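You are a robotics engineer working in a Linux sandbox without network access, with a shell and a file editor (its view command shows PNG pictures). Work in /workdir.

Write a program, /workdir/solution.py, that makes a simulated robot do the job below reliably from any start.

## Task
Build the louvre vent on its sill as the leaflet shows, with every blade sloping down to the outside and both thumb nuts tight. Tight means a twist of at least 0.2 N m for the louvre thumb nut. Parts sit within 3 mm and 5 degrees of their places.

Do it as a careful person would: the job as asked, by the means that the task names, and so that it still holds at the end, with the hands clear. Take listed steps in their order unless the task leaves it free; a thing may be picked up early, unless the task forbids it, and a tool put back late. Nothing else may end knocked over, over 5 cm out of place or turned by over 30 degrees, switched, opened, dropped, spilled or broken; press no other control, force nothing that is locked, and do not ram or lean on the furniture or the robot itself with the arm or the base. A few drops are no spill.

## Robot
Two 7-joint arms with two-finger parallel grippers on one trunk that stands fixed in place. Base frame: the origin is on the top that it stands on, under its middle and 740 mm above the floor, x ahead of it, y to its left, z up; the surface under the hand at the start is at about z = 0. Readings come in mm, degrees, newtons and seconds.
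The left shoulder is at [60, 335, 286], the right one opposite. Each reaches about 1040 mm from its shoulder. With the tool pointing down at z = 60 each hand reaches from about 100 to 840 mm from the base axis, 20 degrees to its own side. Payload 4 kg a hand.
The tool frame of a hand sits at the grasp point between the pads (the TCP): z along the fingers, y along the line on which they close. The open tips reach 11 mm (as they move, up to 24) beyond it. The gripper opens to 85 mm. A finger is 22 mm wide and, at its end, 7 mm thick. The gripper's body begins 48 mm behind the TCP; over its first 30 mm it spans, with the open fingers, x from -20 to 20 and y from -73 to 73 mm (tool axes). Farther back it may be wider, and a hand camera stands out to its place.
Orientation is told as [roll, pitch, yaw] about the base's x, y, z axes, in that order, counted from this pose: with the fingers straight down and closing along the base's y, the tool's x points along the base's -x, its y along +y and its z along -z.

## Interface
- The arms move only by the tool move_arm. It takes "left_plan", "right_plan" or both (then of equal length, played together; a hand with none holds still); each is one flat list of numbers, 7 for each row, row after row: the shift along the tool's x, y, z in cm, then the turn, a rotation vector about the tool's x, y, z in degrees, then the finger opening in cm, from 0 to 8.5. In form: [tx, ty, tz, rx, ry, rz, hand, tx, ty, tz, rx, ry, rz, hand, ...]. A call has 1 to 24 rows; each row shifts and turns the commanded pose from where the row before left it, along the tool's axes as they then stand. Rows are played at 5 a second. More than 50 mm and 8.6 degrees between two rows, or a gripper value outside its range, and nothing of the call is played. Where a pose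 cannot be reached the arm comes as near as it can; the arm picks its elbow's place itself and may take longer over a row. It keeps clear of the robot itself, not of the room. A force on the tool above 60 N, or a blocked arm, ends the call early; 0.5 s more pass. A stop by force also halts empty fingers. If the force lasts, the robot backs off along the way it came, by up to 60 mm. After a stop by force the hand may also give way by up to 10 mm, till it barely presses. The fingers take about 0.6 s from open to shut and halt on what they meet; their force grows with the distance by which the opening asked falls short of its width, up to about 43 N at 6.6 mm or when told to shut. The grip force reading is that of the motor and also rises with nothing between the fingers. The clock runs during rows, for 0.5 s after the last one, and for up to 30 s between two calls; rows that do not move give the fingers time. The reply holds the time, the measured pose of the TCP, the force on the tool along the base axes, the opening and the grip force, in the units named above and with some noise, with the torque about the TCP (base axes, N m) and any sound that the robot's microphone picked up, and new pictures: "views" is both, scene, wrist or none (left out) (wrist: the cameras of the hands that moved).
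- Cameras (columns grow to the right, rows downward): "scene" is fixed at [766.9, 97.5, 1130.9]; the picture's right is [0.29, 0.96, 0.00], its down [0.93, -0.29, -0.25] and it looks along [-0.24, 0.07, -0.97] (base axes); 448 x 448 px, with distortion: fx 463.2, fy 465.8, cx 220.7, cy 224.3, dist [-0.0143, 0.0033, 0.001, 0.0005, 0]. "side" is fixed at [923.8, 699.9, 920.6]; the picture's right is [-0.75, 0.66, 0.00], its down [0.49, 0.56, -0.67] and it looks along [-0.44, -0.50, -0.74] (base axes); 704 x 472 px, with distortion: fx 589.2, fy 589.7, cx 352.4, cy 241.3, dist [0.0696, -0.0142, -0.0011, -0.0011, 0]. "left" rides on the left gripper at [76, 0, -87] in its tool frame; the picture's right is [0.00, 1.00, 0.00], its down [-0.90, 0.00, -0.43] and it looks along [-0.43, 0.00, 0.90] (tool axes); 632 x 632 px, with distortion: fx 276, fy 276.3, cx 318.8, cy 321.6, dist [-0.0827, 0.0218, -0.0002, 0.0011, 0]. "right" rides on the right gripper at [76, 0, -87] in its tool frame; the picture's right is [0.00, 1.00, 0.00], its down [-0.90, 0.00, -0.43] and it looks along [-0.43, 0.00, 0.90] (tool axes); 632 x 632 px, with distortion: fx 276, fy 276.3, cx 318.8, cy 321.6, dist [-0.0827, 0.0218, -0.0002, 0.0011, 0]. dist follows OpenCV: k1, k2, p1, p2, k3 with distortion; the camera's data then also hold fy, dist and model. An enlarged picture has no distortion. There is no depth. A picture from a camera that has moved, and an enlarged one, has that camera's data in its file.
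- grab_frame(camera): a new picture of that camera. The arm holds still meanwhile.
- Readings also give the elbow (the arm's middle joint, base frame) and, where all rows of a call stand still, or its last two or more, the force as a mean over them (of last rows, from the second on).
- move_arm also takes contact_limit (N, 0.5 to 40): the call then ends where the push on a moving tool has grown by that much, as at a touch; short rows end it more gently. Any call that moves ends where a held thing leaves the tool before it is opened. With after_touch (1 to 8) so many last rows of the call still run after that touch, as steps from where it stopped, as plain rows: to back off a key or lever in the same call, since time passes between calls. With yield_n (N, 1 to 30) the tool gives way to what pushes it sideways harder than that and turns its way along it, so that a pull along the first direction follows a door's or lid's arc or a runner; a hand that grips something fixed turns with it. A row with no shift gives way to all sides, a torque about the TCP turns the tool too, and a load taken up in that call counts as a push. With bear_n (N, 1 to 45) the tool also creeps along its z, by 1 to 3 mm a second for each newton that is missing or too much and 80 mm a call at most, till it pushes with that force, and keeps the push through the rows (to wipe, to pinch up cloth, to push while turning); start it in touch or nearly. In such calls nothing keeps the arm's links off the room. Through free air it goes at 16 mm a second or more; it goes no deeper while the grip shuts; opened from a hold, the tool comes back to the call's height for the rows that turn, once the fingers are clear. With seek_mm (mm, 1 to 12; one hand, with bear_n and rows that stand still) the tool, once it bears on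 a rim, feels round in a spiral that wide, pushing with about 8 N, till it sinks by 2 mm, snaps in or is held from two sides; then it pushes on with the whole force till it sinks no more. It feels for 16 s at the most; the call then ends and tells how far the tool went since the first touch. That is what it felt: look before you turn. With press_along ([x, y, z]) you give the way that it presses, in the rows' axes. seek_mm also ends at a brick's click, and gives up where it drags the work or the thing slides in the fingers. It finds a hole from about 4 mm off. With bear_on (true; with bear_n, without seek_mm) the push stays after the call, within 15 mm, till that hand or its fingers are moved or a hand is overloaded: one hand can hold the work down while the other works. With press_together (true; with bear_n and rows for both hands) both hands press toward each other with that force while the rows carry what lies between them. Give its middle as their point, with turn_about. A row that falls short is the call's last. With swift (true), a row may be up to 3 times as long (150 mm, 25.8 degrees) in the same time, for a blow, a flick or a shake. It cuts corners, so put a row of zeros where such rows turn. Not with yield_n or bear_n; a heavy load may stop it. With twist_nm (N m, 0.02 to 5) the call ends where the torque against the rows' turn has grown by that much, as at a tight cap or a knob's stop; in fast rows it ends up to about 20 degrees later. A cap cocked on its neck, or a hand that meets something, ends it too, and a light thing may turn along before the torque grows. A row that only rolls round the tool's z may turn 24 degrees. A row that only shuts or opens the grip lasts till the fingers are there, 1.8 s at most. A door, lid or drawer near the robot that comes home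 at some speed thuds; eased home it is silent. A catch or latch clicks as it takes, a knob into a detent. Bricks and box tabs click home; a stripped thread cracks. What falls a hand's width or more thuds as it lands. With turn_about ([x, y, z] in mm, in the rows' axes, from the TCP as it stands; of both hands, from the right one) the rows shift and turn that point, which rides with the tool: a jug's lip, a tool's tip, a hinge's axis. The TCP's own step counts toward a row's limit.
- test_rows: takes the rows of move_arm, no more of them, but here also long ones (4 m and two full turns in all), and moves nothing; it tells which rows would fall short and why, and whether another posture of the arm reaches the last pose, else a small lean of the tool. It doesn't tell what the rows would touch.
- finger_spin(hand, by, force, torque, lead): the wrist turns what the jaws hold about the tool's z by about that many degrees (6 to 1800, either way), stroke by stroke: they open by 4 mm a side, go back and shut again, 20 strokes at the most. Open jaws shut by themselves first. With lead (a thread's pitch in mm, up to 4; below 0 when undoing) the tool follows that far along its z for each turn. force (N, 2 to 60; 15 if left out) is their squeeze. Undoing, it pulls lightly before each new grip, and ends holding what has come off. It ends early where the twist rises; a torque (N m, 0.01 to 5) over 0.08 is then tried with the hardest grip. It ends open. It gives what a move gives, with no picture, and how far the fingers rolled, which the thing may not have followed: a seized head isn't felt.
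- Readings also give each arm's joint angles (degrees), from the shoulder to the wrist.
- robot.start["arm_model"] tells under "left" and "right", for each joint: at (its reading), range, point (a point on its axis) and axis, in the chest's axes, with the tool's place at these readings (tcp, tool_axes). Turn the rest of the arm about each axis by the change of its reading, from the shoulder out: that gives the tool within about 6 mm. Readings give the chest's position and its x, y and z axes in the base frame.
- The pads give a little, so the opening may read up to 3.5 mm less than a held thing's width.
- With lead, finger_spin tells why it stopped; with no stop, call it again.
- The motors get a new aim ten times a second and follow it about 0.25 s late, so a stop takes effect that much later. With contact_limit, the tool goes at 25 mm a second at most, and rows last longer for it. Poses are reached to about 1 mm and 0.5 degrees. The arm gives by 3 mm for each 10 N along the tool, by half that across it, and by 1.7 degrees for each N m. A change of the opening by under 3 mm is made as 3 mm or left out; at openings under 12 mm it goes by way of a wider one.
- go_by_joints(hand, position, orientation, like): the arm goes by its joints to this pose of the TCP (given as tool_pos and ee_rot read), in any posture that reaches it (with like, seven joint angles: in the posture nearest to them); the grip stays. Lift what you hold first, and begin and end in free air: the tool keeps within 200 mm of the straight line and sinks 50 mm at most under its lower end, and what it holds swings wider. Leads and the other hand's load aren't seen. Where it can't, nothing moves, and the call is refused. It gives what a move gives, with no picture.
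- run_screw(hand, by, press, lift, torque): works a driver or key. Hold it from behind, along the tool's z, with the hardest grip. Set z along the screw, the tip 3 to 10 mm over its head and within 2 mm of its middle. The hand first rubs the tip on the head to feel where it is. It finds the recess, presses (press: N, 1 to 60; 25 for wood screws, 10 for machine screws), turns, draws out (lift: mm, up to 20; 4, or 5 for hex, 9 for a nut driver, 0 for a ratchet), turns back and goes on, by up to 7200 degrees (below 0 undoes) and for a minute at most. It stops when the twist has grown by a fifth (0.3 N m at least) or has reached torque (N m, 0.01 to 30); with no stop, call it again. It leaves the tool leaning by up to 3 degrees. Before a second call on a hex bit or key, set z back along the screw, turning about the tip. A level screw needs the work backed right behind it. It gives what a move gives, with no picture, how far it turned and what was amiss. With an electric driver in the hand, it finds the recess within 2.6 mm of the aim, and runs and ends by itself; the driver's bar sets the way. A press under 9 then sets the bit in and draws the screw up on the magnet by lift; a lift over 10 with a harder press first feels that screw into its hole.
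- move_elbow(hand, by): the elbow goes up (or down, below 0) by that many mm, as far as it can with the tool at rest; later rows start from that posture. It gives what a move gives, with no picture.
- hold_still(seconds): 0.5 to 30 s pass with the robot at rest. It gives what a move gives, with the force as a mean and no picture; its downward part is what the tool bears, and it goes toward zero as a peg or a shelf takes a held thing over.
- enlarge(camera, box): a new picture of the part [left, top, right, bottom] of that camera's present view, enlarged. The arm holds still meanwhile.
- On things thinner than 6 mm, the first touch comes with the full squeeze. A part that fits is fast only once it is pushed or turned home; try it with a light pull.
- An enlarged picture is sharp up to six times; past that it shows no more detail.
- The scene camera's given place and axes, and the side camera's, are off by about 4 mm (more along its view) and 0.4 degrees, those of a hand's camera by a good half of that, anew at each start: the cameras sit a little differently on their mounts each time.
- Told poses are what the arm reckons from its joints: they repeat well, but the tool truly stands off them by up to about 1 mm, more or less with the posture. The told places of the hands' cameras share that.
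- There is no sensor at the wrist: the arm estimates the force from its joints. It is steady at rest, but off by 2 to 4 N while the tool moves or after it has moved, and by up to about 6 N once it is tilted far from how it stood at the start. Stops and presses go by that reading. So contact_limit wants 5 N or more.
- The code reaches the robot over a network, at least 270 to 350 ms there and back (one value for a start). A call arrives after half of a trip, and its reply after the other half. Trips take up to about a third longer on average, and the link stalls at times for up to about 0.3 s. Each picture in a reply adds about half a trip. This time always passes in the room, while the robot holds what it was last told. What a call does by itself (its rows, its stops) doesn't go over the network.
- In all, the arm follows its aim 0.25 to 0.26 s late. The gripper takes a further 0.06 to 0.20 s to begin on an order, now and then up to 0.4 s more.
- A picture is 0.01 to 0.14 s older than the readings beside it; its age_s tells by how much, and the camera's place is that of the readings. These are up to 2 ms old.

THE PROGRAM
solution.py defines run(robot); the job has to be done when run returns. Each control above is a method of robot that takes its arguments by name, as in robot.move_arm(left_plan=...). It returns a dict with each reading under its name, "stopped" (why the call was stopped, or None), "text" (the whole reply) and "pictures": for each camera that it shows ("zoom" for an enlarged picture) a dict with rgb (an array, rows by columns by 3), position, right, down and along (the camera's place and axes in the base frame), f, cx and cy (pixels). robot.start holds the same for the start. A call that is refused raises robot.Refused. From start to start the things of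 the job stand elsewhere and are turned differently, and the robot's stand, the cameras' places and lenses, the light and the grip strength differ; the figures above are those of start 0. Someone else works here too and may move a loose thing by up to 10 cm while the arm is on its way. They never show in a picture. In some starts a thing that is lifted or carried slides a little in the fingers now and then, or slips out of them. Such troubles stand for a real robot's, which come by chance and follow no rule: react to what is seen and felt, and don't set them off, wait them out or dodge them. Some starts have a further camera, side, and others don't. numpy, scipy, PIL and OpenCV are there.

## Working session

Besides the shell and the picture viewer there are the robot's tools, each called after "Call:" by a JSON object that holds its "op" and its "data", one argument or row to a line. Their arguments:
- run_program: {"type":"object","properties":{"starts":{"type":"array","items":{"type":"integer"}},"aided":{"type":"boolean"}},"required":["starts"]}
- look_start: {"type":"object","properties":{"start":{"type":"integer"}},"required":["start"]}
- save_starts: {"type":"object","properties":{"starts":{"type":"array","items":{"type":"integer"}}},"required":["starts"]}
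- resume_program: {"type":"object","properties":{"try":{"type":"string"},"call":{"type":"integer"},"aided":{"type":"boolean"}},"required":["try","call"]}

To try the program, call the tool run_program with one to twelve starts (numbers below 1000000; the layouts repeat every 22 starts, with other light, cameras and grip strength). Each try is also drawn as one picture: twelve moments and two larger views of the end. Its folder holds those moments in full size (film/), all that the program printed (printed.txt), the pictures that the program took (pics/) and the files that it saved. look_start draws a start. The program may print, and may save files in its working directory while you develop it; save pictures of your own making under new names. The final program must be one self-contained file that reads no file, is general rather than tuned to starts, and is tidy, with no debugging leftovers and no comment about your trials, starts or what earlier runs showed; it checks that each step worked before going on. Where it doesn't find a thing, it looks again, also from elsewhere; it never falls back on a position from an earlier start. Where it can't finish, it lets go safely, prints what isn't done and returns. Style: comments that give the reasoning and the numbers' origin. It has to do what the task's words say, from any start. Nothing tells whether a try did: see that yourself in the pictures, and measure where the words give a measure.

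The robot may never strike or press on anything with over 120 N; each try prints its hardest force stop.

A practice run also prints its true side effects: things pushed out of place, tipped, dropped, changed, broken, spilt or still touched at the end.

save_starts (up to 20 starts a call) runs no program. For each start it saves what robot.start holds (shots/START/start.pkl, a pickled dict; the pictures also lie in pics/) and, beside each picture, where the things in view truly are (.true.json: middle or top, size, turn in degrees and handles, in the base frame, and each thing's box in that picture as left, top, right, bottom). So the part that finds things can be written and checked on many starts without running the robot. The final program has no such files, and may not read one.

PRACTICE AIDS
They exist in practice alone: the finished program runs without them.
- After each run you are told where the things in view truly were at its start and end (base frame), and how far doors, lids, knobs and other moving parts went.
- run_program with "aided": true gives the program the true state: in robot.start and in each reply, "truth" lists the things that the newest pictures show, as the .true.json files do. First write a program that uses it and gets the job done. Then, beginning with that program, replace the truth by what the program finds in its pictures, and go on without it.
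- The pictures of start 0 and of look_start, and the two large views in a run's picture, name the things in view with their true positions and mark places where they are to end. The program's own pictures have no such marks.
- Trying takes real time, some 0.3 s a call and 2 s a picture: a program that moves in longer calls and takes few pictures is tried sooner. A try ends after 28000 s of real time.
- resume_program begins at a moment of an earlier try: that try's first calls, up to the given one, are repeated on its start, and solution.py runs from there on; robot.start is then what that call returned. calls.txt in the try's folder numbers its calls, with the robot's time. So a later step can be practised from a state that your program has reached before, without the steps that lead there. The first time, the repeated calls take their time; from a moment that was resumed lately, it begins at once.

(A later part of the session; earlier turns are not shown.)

```bash
cd /workdir && cat src/a_base.py src/b_shapes.py
```

```text
"""Builds the louvre vent as its leaflet shows.

Order: four times a pair of holders and a blade, then the two jamb channels, the head and the
two thumb nuts.  Every part is found by fitting its edges to hand-camera pictures, looked at
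again just before it is gripped, measured in the fingers, set down by touch and checked by eye.

Lengths are mm, angles degrees, forces N.  Poses are 4 x 4 matrices in the robot's base frame.
The sill's own frame: x runs from the black holders' post to the grey holders' post, y points
to the inside (away from the OUTSIDE label), z is up and starts on the table.
"""
import collections
import contextlib
import copy
import functools
import heapq
import itertools

import cv2
import numpy as np
from scipy import ndimage
from scipy.spatial import ConvexHull
from scipy.spatial.transform import Rotation

X, Y, Z = np.eye(3)
DOWN = np.diag([-1.0, 1.0, -1.0])   # the tool's axes when its orientation reads [0, 0, 0]


class Trouble(Exception):
    """A step did not work; the text says what was seen or felt."""


class Slipped(Trouble):
    """What a hand held has left its fingers."""


# ------------------------------------------------------------------------------------ geometry

def unit(v):
    v = np.asarray(v, float)
    return v / np.linalg.norm(v, axis=-1, keepdims=True)


def pose(position=(0, 0, 0), axes=None):
    T = np.eye(4)
    T[:3, 3] = position
    if axes is not None:
        T[:3, :3] = axes
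    return T


def shift(x=0.0, y=0.0, z=0.0):
    return pose((x, y, z))


def turn(axis, degrees):
    return pose(axes=Rotation.from_rotvec(np.asarray(axis) * degrees, degrees=True).as_matrix())


def twist(six):
    """The small motion with this shift and rotation vector."""
    return pose(six[:3], Rotation.from_rotvec(six[3:], degrees=True).as_matrix())


def inverse(T):
    return pose(-T[:3, :3].T @ T[:3, 3], T[:3, :3].T)


def carry(T, points):
    return np.asarray(points) @ T[:3, :3].T + T[:3, 3]


def apart(A, B):
    """Shift and rotation vector that lead from pose A to pose B, in A's axes."""
    D = inverse(A) @ B
    return np.r_[D[:3, 3], Rotation.from_matrix(D[:3, :3]).as_rotvec(degrees=True)]


def between(A, B, share):
    return A @ twist(apart(A, B) * share)


def distance(A, B):
    return float(np.linalg.norm(A[:3, 3] - B[:3, 3]))


def angle(A, B):
    return float(np.linalg.norm(apart(A, B)[3:]))


def ramp(value, low, high):
    return np.clip((value - low) / (high - low), 0, 1)


def box(x, y, z, T=np.eye(4)):
    """A box between these limits as 15 numbers: middle, half sizes, axes."""
    limits = np.sort(np.array([x, y, z], float), axis=1)
    return np.r_[carry(T, limits.mean(1)), (limits[:, 1] - limits[:, 0]) / 2, T[:3, :3].ravel()]


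def move_boxes(T, boxes):
    """Boxes (k, 15) carried by one pose, or by n poses to give (n, k, 15)."""
    R, t = T[..., None, :3, :3], T[..., None, :3, 3]
    middle = (R @ boxes[:, :3, None])[..., 0] + t
    axes = R @ boxes[:, 6:].reshape(-1, 3, 3)
    return np.concatenate([middle, np.broadcast_to(boxes[:, 3:6], middle.shape),
                           axes.reshape(middle.shape[:-1] + (9,))], -1)


def box_corners(b):
    signs = np.array(list(itertools.product((-1, 1), repeat=3)))
    return (signs * b[3:6]) @ b[6:].reshape(3, 3).T + b[:3]


def box_planes(b):
    normals = np.r_[b[6:].reshape(3, 3).T, -b[6:].reshape(3, 3).T]
    return np.c_[normals, -normals @ b[:3] - np.tile(b[3:6], 2)]


def point_gaps(points, boxes):
    """Distances (n, k) from points to boxes."""
    local = np.einsum('nki,kij->nkj', points[:, None] - boxes[:, :3], boxes[:, 6:].reshape(-1, 3, 3))
    return np.linalg.norm(np.maximum(np.abs(local) - boxes[:, 3:6], 0), axis=-1)


def box_gaps(a, b):
    """Gaps between boxes, pair by pair: the widest along the 15 axes that can separate them."""
    Ra, Rb = a[:, 6:].reshape(-1, 3, 3).swapaxes(1, 2), b[:, 6:].reshape(-1, 3, 3).swapaxes(1, 2)
    crossed = np.cross(Ra[:, :, None], Rb[:, None]).reshape(-1, 9, 3)
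    size = np.linalg.norm(crossed, axis=-1, keepdims=True)
    axes = np.concatenate([Ra, Rb, crossed / np.maximum(size, 1e-3)], 1)
    gap = np.abs(axes @ (b[:, :3] - a[:, :3])[..., None])
    gap -= np.abs(axes @ Ra.swapaxes(1, 2)) @ a[:, 3:6, None] + np.abs(axes @ Rb.swapaxes(1, 2)) @ b[:, 3:6, None]
    gap[:, 6:][size < 1e-3] = -np.inf
    return gap[..., 0].max(1)


def blocked(points, eye, solids):
    """Which points have one of these convex solids (arrays of planes) between them and the eye."""
    hidden = np.zeros(len(points), bool)
    for planes in solids:
        height = points @ planes[:, :3].T + planes[:, 3] + 0.1
        slope = (eye - points) @ planes[:, :3].T
        share = -height / np.where(np.abs(slope) < 1e-9, 1e-9, slope)
        enter = np.where(slope < 0, share, 0).max(1).clip(0)
        hidden |= enter < np.where(slope >= 0, share, 1).min(1).clip(None, 1)
    return hidden


# --------------------------------------------------------------------------------------- parts
# All sizes were triangulated from enlarged hand-camera pictures of the parts.

SILL_TOP = 20.0
POST_X = 112.5          # the posts stand this far either side of the sill's middle
POST_TOP = 179.5
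STUD_TOP = 198.0
PITCH = 40.0            # a holder's height
FRAME_TOP = SILL_TOP + 4 * PITCH
HEAD_FOOT = FRAME_TOP - 7   # the head's skirt reaches down over the channels
NUT_FOOT = HEAD_FOOT + 12
THREAD_START = 192.0    # a nut drops this far over its stud before the thread takes
RACK_FLOOR = 8.0        # the blades' lower edges in their rack
SLOTS = (-52.5, -17.5, 17.5, 52.5)


def prism(axis, low, high, outline):
    """Corners of a convex outline, given in the other two axes, drawn out along an axis."""
    return np.array([np.insert(np.array(p, float), axis, end) for end in (low, high) for p in outline])


def block(x, y, z):
    return box_corners(box(x, y, z))


def circle(radius, x=0.0, y=0.0, sides=16):
    a = np.arange(sides) * 2 * np.pi / sides
    return np.c_[x + radius * np.cos(a), y + radius * np.sin(a)]


def drawn(outline, z, up=1):
    """A closed line on a level face: the rim of a hole, say."""
    return np.c_[outline, np.full(len(outline), z)], up * Z


class Shape:
    """A part as convex solids, with the edges that a camera can see on it.

    points, tangents: samples of the edges; faces: the normals of the two faces at each;
    inside: points well within the outline from any side; boxes: what the planner keeps clear of.
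    """

    def __init__(self, colour, solids, rims, boxes, spacing):
        self.colour = colour
        self.boxes = np.array(boxes)
        self.corners = np.concatenate(solids)
        self.middle = (self.corners.min(0) + self.corners.max(0)) / 2
        self.radius = np.linalg.norm(self.corners - self.middle, axis=1).max()
        hulls = [ConvexHull(s) for s in solids]
        self.solids = [np.unique(h.equations.round(6), axis=0) for h in hulls]
        edges = []
        for k, hull in enumerate(hulls):
            for i, j in zip(*np.nonzero(hull.neighbors > np.arange(len(hull.neighbors))[:, None])):
                normals = hull.equations[[i, hull.neighbors[i, j]], :3]
                if normals[0] @ normals[1] < 0.999:
                    edges.append((*hull.points[np.delete(hull.simplices[i], j)], normals, k))
        for line, normal in rims:
            edges += [(a, b, np.array([normal, normal]), -1) for a, b in zip(line, np.roll(line, 1, 0))]
        samples = []
        for a, b, normals, owner in edges:
            n = max(1, round(np.linalg.norm(b - a) / spacing))
            for p in a + (b - a) * (np.arange(n)[:, None] + 0.5) / n:
                # Where two solids meet there is a seam, not an edge.
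                if owner < 0 or not any(k != owner and (s[:, :3] @ p + s[:, 3]).max() < 0.05
                                        for k, s in enumerate(self.solids)):
                    samples.append((p, unit(b - a), normals, owner < 0, np.linalg.norm(b - a) / n))
        self.points, self.tangents, self.faces, self.rim, self.length = map(np.array, zip(*samples))
        self.sharp = self.rim | ((self.faces[:, 0] * self.faces[:, 1]).sum(1) < 0.76)
        random = np.random.default_rng(0)
        cloud = random.uniform(self.corners.min(0), self.corners.max(0), (4000, 3))
        within = np.any([(cloud @ s[:, :3].T + s[:, 3]).max(1) < 0 for s in self.solids], 0)
        self.inside = cloud[within][:48]

    def edges_seen(self, T, eye, others=()):
        """Indices of the edge samples that show from the eye, and which of them are outline."""
        local = carry(inverse(T), eye)
        facing = (self.faces * unit(local - self.points)[:, None]).sum(-1) > 0.02
        outline = facing[:, 0] != facing[:, 1]
        index = np.nonzero(outline | (self.sharp & facing[:, 0]))[0]
        index = index[~blocked(self.points[index], local, self.solids)]
        index = index[~blocked(carry(T, self.points[index]), eye, others)]
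        return index, outline[index]


def holder_shape(side, colour):
    """Origin: the foot of the bore.  The ledge faces -side * x and falls toward -y at 45 degrees."""
    ledge = (-21 * side, -10 * side)
    solids = [prism(1, -20, 20, [(x * side, z) for x, z in ((-10, 0), (10, 0), (10, 40), (-8, 40), (-10, 37))]),
              prism(0, *ledge, [(-14, 0), (20, 0), (20, 34), (16, 34), (-14, 4)]),
              prism(0, *ledge, [(-20, 0), (-14, 0), (-14, 4), (-20, 10)])]
    bore = [(-4.3, -9.3), (4.3, -9.3), (4.3, 9.3), (-4.3, 9.3)]
    return Shape(colour, solids, [drawn(bore, 40), drawn(bore, 0, -1)],
                 [box((-10, 10), (-20, 20), (0, 40)), box(ledge, (-20, 20), (0, 34))], 2.5)


def sill_shape():
    end = POST_X + 28
    solids = [prism(0, -end, end, [(28, 0), (28, SILL_TOP), (-25, SILL_TOP), (-34, 14), (-34, 0)])]
    boxes, rims = [box((-end - 16, end + 16), (-50, 44), (0, 12)), box((-end, end), (-34, 28), (0, SILL_TOP))], []
    for s in (-1, 1):
        x = s * POST_X
        solids.append(prism(0, x - 4, x + 4, [(-9, SILL_TOP), (9, SILL_TOP), (9, POST_TOP - 4), (6.5, POST_TOP),
                                              (-6.5, POST_TOP), (-9, POST_TOP - 4)]))
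        solids.append(np.r_[prism(2, POST_TOP, STUD_TOP - 1, circle(3, x)), drawn(circle(2, x), STUD_TOP)[0]])
        boxes += [box((x - 4, x + 4), (-9, 9), (0, POST_TOP)), box((x - 3, x + 3), (-3, 3), (0, STUD_TOP))]
        # The wooden stops at the corners, each with a hexagon screw.
        for y, t in ((28.2, 1), (-34.2, -1)):
            solids.append(block((s * (end - 22), s * (end + 0.2)), (y, y + 16 * t), (0, 10)))
            solids.append(block((s * (end + 0.2), s * (end + 16.2)), (y - 10 * t, y + 16 * t), (0, 10)))
            rims.append(drawn(circle(2.7, s * (end + 8.2), y + 8 * t, 6), 12))
    return Shape('green', solids, rims, boxes, 4.0)


def channel_shape():
    """Origin: the middle of its foot.  It is open toward +x; the flanges' ends are chamfered."""
    solids = [block((-16, -14), (-22.5, 22.5), (0, 160))]
    solids += [prism(2, 0, 160, [(x, s * y) for x, y in ((-14, 20.5), (13, 20.5), (16, 22), (16, 22.5), (-14, 22.5))])
               for s in (-1, 1)]
    return Shape('green', solids, [], [box((-16, 16), (-22.5, 22.5), (0, 160))], 4.0)


# The leaflet is an A3 board that leans back by 30 degrees; its origin is the middle of its foot.
LEAN_BACK = turn(X, -30)
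# Its dark patches (left, right, bottom, top, how dark): title, the two large views, the 12 steps.
PRINT = [(-197, -7, 274, 293, 0.8), (-18, 58, 20, 78, 0.8), (86, 195, 33, 57, 1.0), (82, 163, 84, 92, 0.5)] + [
    (80 * (k % 5) + a, 80 * (k % 5) + b, c - 87.5 * (k // 5), d - 87.5 * (k // 5), share) for k in range(12)
    for a, b, c, d, share in ((-192, -130, 193, 222, 0.55), (-190, -132, 222, 238, 0.25),
                              (-200, -192, 253, 270, 0.7), (-165, -123, 253, 270, 0.4))]
SHAPES = {
    'grey holder': holder_shape(1, 'grey'),
    'black holder': holder_shape(-1, 'black'),
    'sill': sill_shape(),
    'channel': channel_shape(),
    'blade': Shape('cream', [block((-101, 101), (-2.25, 2.25), (0, 45))], [],
                   [box((-101, 101), (-2, 2), (0, 45))], 3.0),
    'rack': Shape('cream', [block((-101, 101), (y - 2, y + 2), (RACK_FLOOR, RACK_FLOOR + 45)) for y in SLOTS], [],
                  [box((-80, 80), (-75, 75), (0, 25))], 5.0),
    'head': Shape('green', [block((-128.5, 128.5), (-26, 26), (0, 12))],
                  [drawn(circle(3.8, s * POST_X, 0, 12), 12) for s in (-1, 1)],
                  [box((-128.5, 128.5), (-26, 26), (0, 12))], 4.0),
    'nut': Shape('brass', [np.r_[prism(2, 6, 15.2, circle(13.6, sides=24)), drawn(circle(12.9, sides=24), 16)[0]],
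                           prism(2, 0, 6, circle(7))],
                 [drawn(circle(3.4, sides=12), 16), drawn(circle(3.4, sides=12), 0, -1)],
                 [box((-13, 13), (-13, 13), (0, 16))], 3.0),
    'leaflet': Shape('paper', [carry(LEAN_BACK, block((-210, 210), (0, 2), (1, 302)))], [],
                     [box((-212, 212), (-2, 6), (0, 304), LEAN_BACK), box((-212, 212), (80, 190), (0, 130))], 12.0),
}


def resting(kind):
    """The poses in which a part can lie on the table, its middle over the origin; upright first."""
    shape = SHAPES[kind]
    downs = {'holder': (-Z, X, -X, Y, -Y, Z), 'nut': (-Z, X, Z), 'channel': (-Z, X, -X, Y), 'blade': (-Y,)}
    poses = [pose(axes=Rotation.align_vectors([-Z], [down])[0].as_matrix()) @ pose(-shape.middle)
             for down in downs.get(kind.split()[-1], (-Z,))]
    return [shift(z=-carry(T, shape.corners)[:, 2].min()) @ T for T in poses]


def twins(kind, T):
    """The poses that look just like this one, but call for other grasps."""
    turns = {'blade': (X, (0, 180)), 'channel': (X, (0, 180)), 'nut': (Z, range(0, 180, 30))}
    axis, angles = turns.get(kind, (Z, (0,)))
    return [T @ pose(SHAPES[kind].middle) @ turn(axis, a) @ pose(-SHAPES[kind].middle) for a in angles]


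def quarter_turns(kind, T):
    """0 for a part that stands upright, 1 on its side, 2 on its head.  A blade is used as it lies."""
    return 0 if kind == 'blade' else min(round(np.arccos(U[2, 2].clip(-1, 1)) * 2 / np.pi) for U in twins(kind, T))


def spins_freely(kind, T):
    return kind == 'nut' and T[2, 2] ** 2 > 0.9


class Thing:
    """Something on the table.  Its pose is where it was last seen or put."""

    def __init__(self, kind, where):
        self.kind, self.shape, self.pose = kind, SHAPES[kind], where
        self.faint = False      # it was once taken for gone while it was there

    def middle(self):
        return carry(self.pose, self.shape.middle)

    def boxes(self):
        return move_boxes(self.pose, self.shape.boxes)

    def solids(self):
        # The rack is known by the blades in it, but these are things of their own.
        return [] if self.kind == 'rack' else [planes @ inverse(self.pose) for planes in self.shape.solids]


def joined(things):
    """One shape, in the base frame, with the edges and solids of all these things."""
    whole = copy.copy(things[0].shape)
    whole.points = np.concatenate([carry(t.pose, t.shape.points) for t in things])
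    for name in ('tangents', 'faces'):
        setattr(whole, name, np.concatenate([getattr(t.shape, name) @ t.pose[:3, :3].T for t in things]))
    for name in ('rim', 'sharp', 'length'):
        setattr(whole, name, np.concatenate([getattr(t.shape, name) for t in things]))
    whole.solids = [planes for t in things for planes in t.solids()]
    return whole
```

```bash
cd /workdir && cat src/c_vision.py
```

```text
# -------------------------------------------------------------------------------------- vision

BINS = 8    # edge directions told apart in the search
CAMERA_SLACK = (2.0, 2.0, 3.0, 0.3, 0.3, 0.3)   # how far a hand's camera may sit off its told pose


class Picture:
    """One picture with its camera.  Work is done on the logarithm of the colours, so that an
    edge or a hue counts the same in shade as in light."""

    def __init__(self, data, wood=None, fix=np.eye(4)):
        self.told = pose(data['position'], Rotation.from_matrix(
            np.array([data['right'], data['down'], data['along']]).T).as_matrix())
        self.focal = np.array([data['f'], data.get('fy', data['f'])])
        self.centre = np.array([data['cx'], data['cy']])
        self.dist = data.get('dist')
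        self.rgb = np.asarray(data['rgb'], np.float32)
        self.size = np.array(self.rgb.shape[1::-1])
        self.free = np.ones(self.rgb.shape[:2], np.uint8)   # 0 where the robot is in the way
        self.cache = {}
        self.set_fix(fix)
        self.wood = self.table_colour(wood)

    def set_fix(self, fix):
        self.frame = self.told @ fix
        self.eye = self.frame[:3, 3]

    def project(self, points, frame=None):
        frame = self.frame if frame is None else frame
        local = (points - frame[:3, 3]) @ frame[:3, :3]
        xy = np.clip(local[..., :2] / np.maximum(local[..., 2:], 1.0), -2, 2)
        if self.dist is not None:
            k1, k2, p1, p2, k3 = self.dist
            x, y = xy[..., 0], xy[..., 1]
            r = x * x + y * y
            grow = 1 + r * (k1 + r * (k2 + r * k3))
            xy = np.stack([x * grow + 2 * p1 * x * y + p2 * (r + 2 * x * x),
                           y * grow + p1 * (r + 2 * y * y) + 2 * p2 * x * y], -1)
        return xy * self.focal + self.centre

    def scale(self, point):
        """Pixels per mm at a point."""
        return self.focal[0] / max((point - self.eye) @ self.frame[:3, 2], 30.0)

    def sample(self, image, uv, smooth=True):
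        maps = np.ascontiguousarray(uv, np.float32).reshape(-1, uv.shape[-2], 2)
        out = cv2.remap(image, maps, None, cv2.INTER_LINEAR if smooth else cv2.INTER_NEAREST,
                        borderMode=cv2.BORDER_REPLICATE if smooth else cv2.BORDER_CONSTANT)
        return out.reshape(uv.shape[:-1] + image.shape[2:])

    def shows(self, points):
        uv = self.project(points)
        return (self.sample(self.free, uv, False) > 0) & ((uv > 3) & (uv < self.size - 4)).all(-1)

    def cover(self, corners):
        """Marks the outline of something that hides what lies behind it."""
        if ((corners - self.eye) @ self.frame[:3, 2]).max() > 0:
            cv2.fillConvexPoly(self.free, cv2.convexHull(self.project(corners).astype(np.int32)), 0)

    def log(self, blur):
        if ('log', blur) not in self.cache:
            # The offset of 10 grey levels keeps the grain of black areas from counting as edges.
            self.cache['log', blur] = np.log(cv2.GaussianBlur(self.rgb, (0, 0), blur) + 10)
        return self.cache['log', blur]

    def table_colour(self, known):
        """The table's colour, against which all others are told: the warmest third of what lies
        in front of the robot, or what matches the hue that this camera is known to give it."""
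        log = self.log(1.0)
        if known is None:
            grid = np.stack(np.meshgrid(np.arange(60, 620, 6.0), np.arange(-350, 400, 6.0), [0.0]), -1).reshape(-1, 3)
            colours = self.sample(log, self.project(grid))[self.shows(grid)]
            colours = colours if len(colours) > 200 else log[::6, ::6].reshape(-1, 3)
            warmth = colours @ [2, -1, -1]
            return np.median(colours[warmth >= np.percentile(warmth, 65)], 0)
        colours = log[::6, ::6].reshape(-1, 3) - known
        alike = np.abs(colours - colours[:, 1:2]).max(1) < 0.08
        return known + (np.median(colours[alike, 1]) if alike.sum() > 300 else 0)

    def paint(self, colour):
        """How much each pixel looks like this colour, 0 to 1.  Against the table, the parts'
        red/green and blue/green ratios measure (logarithms): green -0.7, 0.1; holders -0.17, 0.4;
        blades -0.1, 0.2; brass 0, -0.4."""
        if colour not in self.cache:
            d = self.log(1.0) - self.wood.astype(np.float32)
            light, red, blue = d[..., 1], d[..., 0] - d[..., 1], d[..., 2] - d[..., 1]
            plain = ramp(red, -0.45, -0.3)
            self.cache[colour] = {
                'green': lambda: ramp(-red - 0.4 * blue, 0.1, 0.28),
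                'black': lambda: plain * ramp(blue, 0.1, 0.24) * ramp(-light, 0.15, 0.55),
                'grey': lambda: plain * ramp(blue, 0.12, 0.26) * ramp(light, -1.1, -0.7),
                'cream': lambda: plain * ramp(blue - red, 0.08, 0.2) * ramp(-blue, -0.42, -0.32) * ramp(light, -0.6, 0.1),
                'paper': lambda: ramp(blue - red, 0.1, 0.22) * ramp(blue, 0.03, 0.12) * ramp(red, -0.3, -0.2),
                'brass': lambda: np.maximum(ramp(-blue, 0.08, 0.25), ramp(light, 0.45, 0.7)) * plain,
            }[colour]().astype(np.float32)
        return self.cache[colour]

    def evidence(self, tolerance):
        """For each edge direction, how surely there is such an edge within this many pixels."""
        step = max(1, int(tolerance / 1.5))
        spread = int(round(tolerance / step))
        if (step, spread) not in self.cache:
            log = np.ascontiguousarray(self.log(max(0.8, 0.5 * step))[::step, ::step])
            gx, gy = cv2.Sobel(log, -1, 1, 0, scale=0.25), cv2.Sobel(log, -1, 0, 1, scale=0.25)
            xx, xy, yy = (gx * gx).mean(2), (gx * gy).mean(2), (gy * gy).mean(2)
            maps = []
            for a in np.arange(BINS) * np.pi / BINS:
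                c, s = np.float32(np.cos(a)), np.float32(np.sin(a))
                across = np.maximum(c * c * xx + 2 * c * s * xy + s * s * yy, 0)
                edge = np.maximum(np.sqrt(across) - 1.5 * np.sqrt(np.maximum(xx + yy - across, 0)) - 0.015, 0)
                edge = edge / (edge + 0.07)
                if spread:
                    wide = cv2.dilate(edge, cv2.getStructuringElement(cv2.MORPH_ELLIPSE, (2 * spread + 1,) * 2))
                    edge = 0.7 * wide + 0.3 * cv2.blur(edge, (3, 3))
                maps.append(edge)
            self.cache[step, spread] = np.array(maps)
        return self.cache[step, spread], step


def edge_samples(picture, shape, T, others=(), most=None):
    """The shape's visible edge samples: points, pixels, normals in the picture (pointing out of
    the shape where they are outline), whether they are outline, and their indices."""
    index, outline = shape.edges_seen(T, picture.eye, others)
    if most and len(index) > most:
        keep = np.linspace(0, len(index) - 1, most).astype(int)
        index, outline = index[keep], outline[keep]
    points = carry(T, shape.points[index])
    uv = picture.project(points)
    along = picture.project(points + 0.2 * shape.tangents[index] @ T[:3, :3].T) - uv
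    normals = along[:, ::-1] * [1, -1] / np.maximum(np.linalg.norm(along, axis=1, keepdims=True), 1e-9)
    out = picture.project(points + 0.2 * shape.faces[index].sum(1) @ T[:3, :3].T) - uv
    normals[(normals * out).sum(1) < 0] *= -1
    return points, uv, normals, outline, index


def match(picture, shape, T, shifts, tolerance, others=()):
    """How well the shape fits the picture, 0 to 1, for each of these shifts (n, 3) of its pose.

    Edges count most; its colour has to fill the outline and to end there.  What is hidden or
    outside the picture counts as a poor match, so that a clear view wins over a doubtful one."""
    points, uv, normals, outline, index = edge_samples(picture, shape, T, others, 160)
    if len(points) < 12:
        return np.zeros(len(shifts))
    scale = picture.scale(points.mean(0))
    maps, step = picture.evidence(tolerance * scale)

    def shifted(points, uv):
        rates = np.stack([picture.project(points + e) - uv for e in np.eye(3)], 1)
        return (uv[:, None] + shifts @ rates).astype(np.float32)

    def mean(values, uv, weights, unknown):
        seen = picture.sample(picture.free, uv, False)
        return weights @ np.where(seen, values, unknown) / max(weights.sum(), 1e-9)

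    at = shifted(points, uv)
    bins = np.round(np.arctan2(normals[:, 1], normals[:, 0]) * BINS / np.pi).astype(int) % BINS
    cell = np.clip(np.rint(at / step).astype(np.int32), 0, np.array(maps.shape[:0:-1]) - 1)
    weights = shape.length[index] * np.where(shape.rim[index], 1.5, np.where(outline, 1.0, 0.6))
    edges = mean(maps[bins[:, None], cell[..., 1], cell[..., 0]], at, weights, 0.3)
    paint = picture.paint(shape.colour)
    body = carry(T, shape.inside)
    body = body[~blocked(body, picture.eye, others)]
    fill = beyond = 0.5
    if len(body):
        within = shifted(body, picture.project(body))
        fill = mean(picture.sample(paint, within), within, np.ones(len(body)), 0.4)
    if outline.any():
        past = at[outline] + (normals[outline] * (2 + 2 * tolerance * scale))[:, None].astype(np.float32)
        beyond = mean(picture.sample(paint, past), past, np.ones(len(past)), 0.5)
    return edges * (0.35 + 0.65 * fill) * (1 - 0.3 * beyond)


def search(pictures, shape, T, axis, turns, plane, reach, step, others=()):
    """The best match among turns about an axis through the shape's middle and shifts of up to
    reach along the two directions of a plane.  Gives the score and the pose."""
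    steps = np.arange(-round(reach / step), round(reach / step) + 1) * step
    shifts = np.array(list(itertools.product(steps, steps))) @ np.array(plane)
    middle = pose(carry(T, shape.middle))
    best = (-1.0, T)
    for degrees in turns:
        turned = middle @ turn(axis, degrees) @ inverse(middle) @ T
        scores = np.mean([match(p, shape, turned, shifts, 0.7 * step, others) for p in pictures], 0)
        if scores.max() > best[0]:
            best = (float(scores.max()), pose(shifts[scores.argmax()]) @ turned)
    return best


def home_in(pictures, shape, T, axis, plane, reach, swing, others=(), finest=0.6):
    """search in ever finer steps, from a pose that is right within reach and swing."""
    middle = carry(T, shape.middle)
    finest = max(finest, 0.7 / max(p.scale(middle) for p in pictures))
    arm = np.linalg.norm(np.cross(carry(T, shape.corners) - middle, axis), axis=1).max()
    step = max(reach / 6, finest)
    while True:
        degrees = np.degrees(1.6 * step / arm)
        n = int(np.ceil(swing / degrees))
        turns = np.arange(-n, n + 1) * swing / max(n, 1)
        score, T = search(pictures, shape, T, axis, turns, plane, reach, step, others)
        if step <= finest:
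            return score, T
        reach, swing, step = 1.5 * step, min(swing, 1.2 * degrees), max(step / 2.5, finest)


def proposals(pictures, shape, rest, middle, reach, count):
    """Poses on the table, within reach of middle, where the shape's colour fills its outline.

    The pictures are laid out on level planes, where moving the shape only shifts its points."""
    cell = 4.0 if shape.radius < 100 else 7.0
    pad = int(shape.radius / cell) + 6
    n = int(reach / cell)
    steps = np.arange(-n - pad, n + pad + 1) * cell
    grid = np.stack(np.meshgrid(middle[0] + steps, middle[1] + steps, indexing='ij'), -1)
    rest = pose(-carry(rest, shape.middle) * [1, 1, 0]) @ rest
    inside, corners = carry(rest, shape.inside), carry(rest, shape.corners)
    (x0, y0, _), (x1, y1, top) = corners.min(0) - 9, corners.max(0) + [9, 9, 0]
    around = [(x, y, top) for s in np.linspace(0, 1, 5) for x, y in (
        (x0 + s * (x1 - x0), y0), (x0 + s * (x1 - x0), y1), (x0, y0 + s * (y1 - y0)), (x1, y0 + s * (y1 - y0)))]
    points = np.r_[inside, around]
    weights = np.r_[np.full(len(inside), 1 / len(inside)), np.full(len(around), -0.7 / len(around))]
    rise = max(8.0, top / 8)
    levels = np.round(points[:, 2] / rise).astype(int)
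    planes = {}
    for level in set(levels):
        at = np.dstack([grid, np.full(grid.shape[:2], level * rise)])
        total, views = 0.02, 0.1
        for picture in pictures:
            uv = picture.project(at)
            # Steep views count most: in them things hide least of each other.
            seen = picture.sample(picture.free, uv, False) * unit(picture.eye - at)[..., 2] ** 4
            total, views = total + seen * picture.sample(picture.paint(shape.colour), uv), views + seen
        planes[level] = cv2.blur((total / views).astype(np.float32), (2, 2))
    yaws = np.arange(0, 360, 30 if shape.radius < 40 else 15 if shape.radius < 100 else 6)
    scores = np.zeros((len(yaws), 2 * n + 1, 2 * n + 1), np.float32)
    for score, yaw in zip(scores, yaws):
        cells = np.round(carry(turn(Z, yaw), points)[:, :2] / cell).astype(int).clip(-pad, pad) + pad
        for (i, j), level, weight in zip(cells, levels, weights):
            score += np.float32(weight) * planes[level][i:i + 2 * n + 1, j:j + 2 * n + 1]
    best = scores.max(0)
    peaks = np.argwhere((best >= ndimage.maximum_filter(best, 7)) & (best > 0.12))
    peaks = sorted(peaks, key=lambda p: -best[tuple(p)])[:count]
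    return [shift(*grid[i + pad, j + pad]) @ turn(Z, yaws[scores[:, i, j].argmax()]) @ rest for i, j in peaks]


def in_sight(picture, shape, T, others=()):
    """The share of the shape that the picture would show."""
    body = carry(T, shape.inside)
    return np.mean(picture.shows(body) & ~blocked(body, picture.eye, others))


def best_views(pictures, shape, T, others=(), most=3):
    """The pictures that show most of the shape, largest and from above."""
    middle = carry(T, shape.middle)
    worth = [in_sight(p, shape, T, others) ** 2 * np.sqrt(min(p.scale(middle), 2)) * unit(p.eye - middle)[2]
             for p in pictures]
    return [pictures[k] for k in np.argsort(worth)[::-1][:most] if worth[k] > max(0.5 * max(worth), 0.1)]


def in_the_way(things, shape, T, pictures):
    """The solids of those things that may hide some of the shape in these pictures."""
    middle, solids = carry(T, shape.middle), []
    rays = np.concatenate([np.linspace(middle, middle + 400 * unit(p.eye - middle), 30) for p in pictures])
    for thing in things:
        if point_gaps(rays, thing.boxes()).min() < shape.radius + 15:
            solids += thing.solids()
    return solids


def detect(pictures, kind, middle, reach, count, rest=np.eye(4), things=()):
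    """Up to count (score, pose) of a kind of thing that rests on the table, the best first.
    things: what is known to be there; it hides what is behind it and takes up its room."""
    shape = SHAPES[kind]
    small = shape.radius < 100
    found = []
    for T in proposals(pictures, shape, rest, middle, reach, 2 * count + 6):
        centre = carry(T, shape.middle)
        if any(point_gaps(centre[None], thing.boxes()).min() < 1 for thing in things if thing.kind != 'rack'):
            continue
        views = best_views(pictures, shape, T, in_the_way(things, shape, T, pictures))
        if views:
            others = in_the_way(things, shape, T, views)
            swing = 0 if spins_freely(kind, T) else 180 if shape.radius < 40 else 12
            for flip in (0, 180) if kind == 'sill' else (0,):
                found.append(home_in(views, shape, T @ turn(Z, flip), Z, (X, Y), 12 if small else 30, swing, others, 1.0))
    kept = []
    for score, T in sorted(found, key=lambda f: -f[0]):
        taken = [(kind, other) for _, other in kept] + [(t.kind, t.pose) for t in things if t.kind != 'rack']
        if not any(overlap(kind, T, *other) for other in taken):
            kept.append((score, T))
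    return kept[:count]


def find_leaflet(pictures):
    """The leaflet's pose, by the layout of its print: the outline alone is too often hidden.
    Gives also by what factor that pose beats the best one elsewhere."""
    x, up = np.meshgrid(np.arange(-200, 201, 12.5), np.arange(10, 300, 17.0))
    ink = np.clip(sum(share * ramp(x, a - 6, a + 6) * ramp(-x, -b - 6, -b + 6) * ramp(up, c - 6, c + 6)
                      * ramp(-up, -d - 6, -d + 6) for a, b, c, d, share in PRINT), 0, 1)
    ink -= ndimage.gaussian_filter(ink, 1.8)
    points = carry(LEAN_BACK, np.dstack([x, 0 * x, up]))
    cell, pad = 7.0, 42
    grid = np.stack(np.meshgrid(np.arange(-350 - pad * cell, 950 + pad * cell, cell),
                                np.arange(-750 - pad * cell, 750 + pad * cell, cell), indexing='ij'), -1)
    n, m = grid.shape[0] - 2 * pad, grid.shape[1] - 2 * pad
    planes = np.zeros((len(points),) + grid.shape[:2], np.float32)
    for plane, row in zip(planes, points):
        for picture in pictures:
            at = np.dstack([grid, np.full(grid.shape[:2], row[0, 2])])
            light = picture.sample(picture.log(1.5), picture.project(at))[..., 1]
            plane += picture.shows(at) * np.tanh(3 * (cv2.GaussianBlur(light, (0, 0), 3.5) - light))
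    yaws = np.arange(0, 360, 3)
    scores = np.zeros((len(yaws), n, m), np.float32)
    for score, yaw in zip(scores, yaws):
        cells = np.round(carry(turn(Z, yaw), points)[..., :2] / cell).astype(int) + pad
        for row, k in zip(*np.nonzero(np.abs(ink) > 0.12)):
            i, j = cells[row, k]
            score += np.float32(ink[row, k]) * planes[row, i:i + n, j:j + m]
    k, i, j = np.unravel_index(scores.argmax(), scores.shape)
    best = scores.max()
    scores[:, max(i - 6, 0):i + 7, max(j - 6, 0):j + 7] = 0
    return shift(*grid[i + pad, j + pad]) @ turn(Z, yaws[k]), best / scores.max()


def overlap(kind_a, A, kind_b, B):
    a, b = move_boxes(A, SHAPES[kind_a].boxes), move_boxes(B, SHAPES[kind_b].boxes)
    margin = 8 if kind_a == kind_b == 'blade' else -5
    return box_gaps(np.repeat(a, len(b), 0), np.tile(b, (len(a), 1))).min() < margin


def edges_across(picture, uv, normals, span, width):
    """The edges within span pixels along each normal: their offsets and strengths, (n, k) each."""
    step = max(0.5, span / 14)
    t = np.arange(-16, 17) * step
    sideways = np.linspace(-width, width, 5)[:, None, None, None] * (normals[:, None, ::-1] * [1, -1])
    colours = np.exp(picture.log(max(0.6, round(0.8 * step, 1))))
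    profile = picture.sample(colours, uv[:, None] + t[:, None] * normals[:, None] + sideways).mean(0)
    slope = np.linalg.norm(profile[:, 2:] - profile[:, :-2], axis=-1)
    before, here, after = slope[:, :-2], slope[:, 1:-1], slope[:, 2:]
    peak = (here > before) & (here >= after)
    offsets = t[2:-2] + step * np.where(peak, (before - after) / np.minimum(2 * (before + after - 2 * here), -1e-6), 0)
    contrast = np.maximum(here / np.linalg.norm(profile[:, 2:-2], axis=-1) - 0.012, 0)
    return offsets, peak * contrast / (contrast + 0.08)


def refine(pictures, shape, T, slack, span, others=(), frame=None, calibrate=False):
    """Least-squares fit of the shape's edges to the pictures, from a pose that is right within
    span mm.  slack: how far the pose may be off (0: not at all) along and about the axes of frame,
    else its own through its middle.  With calibrate, the camera's seat on the hand is fitted too.

    Gives the pose and the share of the visible edges that was found on it."""
    first, pivot = T, pose(shape.middle) if frame is None else inverse(T) @ frame
    prior = np.r_[np.maximum(slack, 1e-4), CAMERA_SLACK if calibrate else np.full(6, 1e-4)]
    share = 0.0
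    for blur in span * 0.5 ** np.arange(1, max(2.5, np.log2(span / 0.12))):
        lines = []
        for picture in pictures:
            points, uv, normals, outline, index = edge_samples(picture, shape, T, others)
            keep = picture.shows(points) if len(points) else []
            if np.sum(keep) < 5:
                continue
            points, uv, normals, index = points[keep], uv[keep], normals[keep], index[keep]
            scale = picture.scale(points.mean(0))
            sigma = max(blur * scale, 0.5)
            offsets, strengths = edges_across(picture, uv, normals, 3 * sigma, min(0.4 * shape.length.mean() * scale, 8))
            # How each point's place across its edge changes with the pose and with the camera's seat.
            pull = np.stack([((picture.project(points + 0.1 * e) - uv) * normals).sum(1) for e in np.eye(3)], 1) * 10
            rates = [sign * np.c_[pull @ F[:3, :3], np.radians(np.cross(points - F[:3, 3], pull)) @ F[:3, :3]]
                     for sign, F in ((1, T @ pivot), (-1, picture.frame))]
            # A picture's errors are not independent: it counts as 40 points at the most.
            worth = np.where(outline[keep] | shape.rim[index], 1.0, 0.6) * min(1, 40 / len(points))
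            lines.append((np.hstack(rates), offsets, strengths, np.full(len(points), sigma), worth))
        if not lines:
            return T, 0.0
        rates, offsets, strengths, sigma, worth = (np.concatenate(a) for a in zip(*lines))
        fix = inverse(pictures[0].told) @ pictures[0].frame
        gone = np.r_[apart(first @ pivot, T @ pivot), apart(np.eye(4), fix) * calibrate]
        change = np.zeros(12)
        for _ in range(6):
            near = strengths * np.exp(-0.5 * ((offsets - (rates @ change)[:, None]) / sigma[:, None]) ** 2)
            total = near.sum(1)
            weights = worth * total / (total + 0.15) / sigma ** 2
            change = np.linalg.solve((rates.T * weights) @ rates + np.diag(prior ** -2.0),
                                     (rates.T * weights) @ ((near * offsets).sum(1) / (total + 1e-9)) - gone / prior ** 2)
        share = float(worth @ (total > 0.1) / worth.sum())
        T = T @ pivot @ twist(change[:6]) @ inverse(pivot)
        if calibrate:
            for picture in pictures:
                picture.set_fix(fix @ twist(change[6:]))
    return T, share
```

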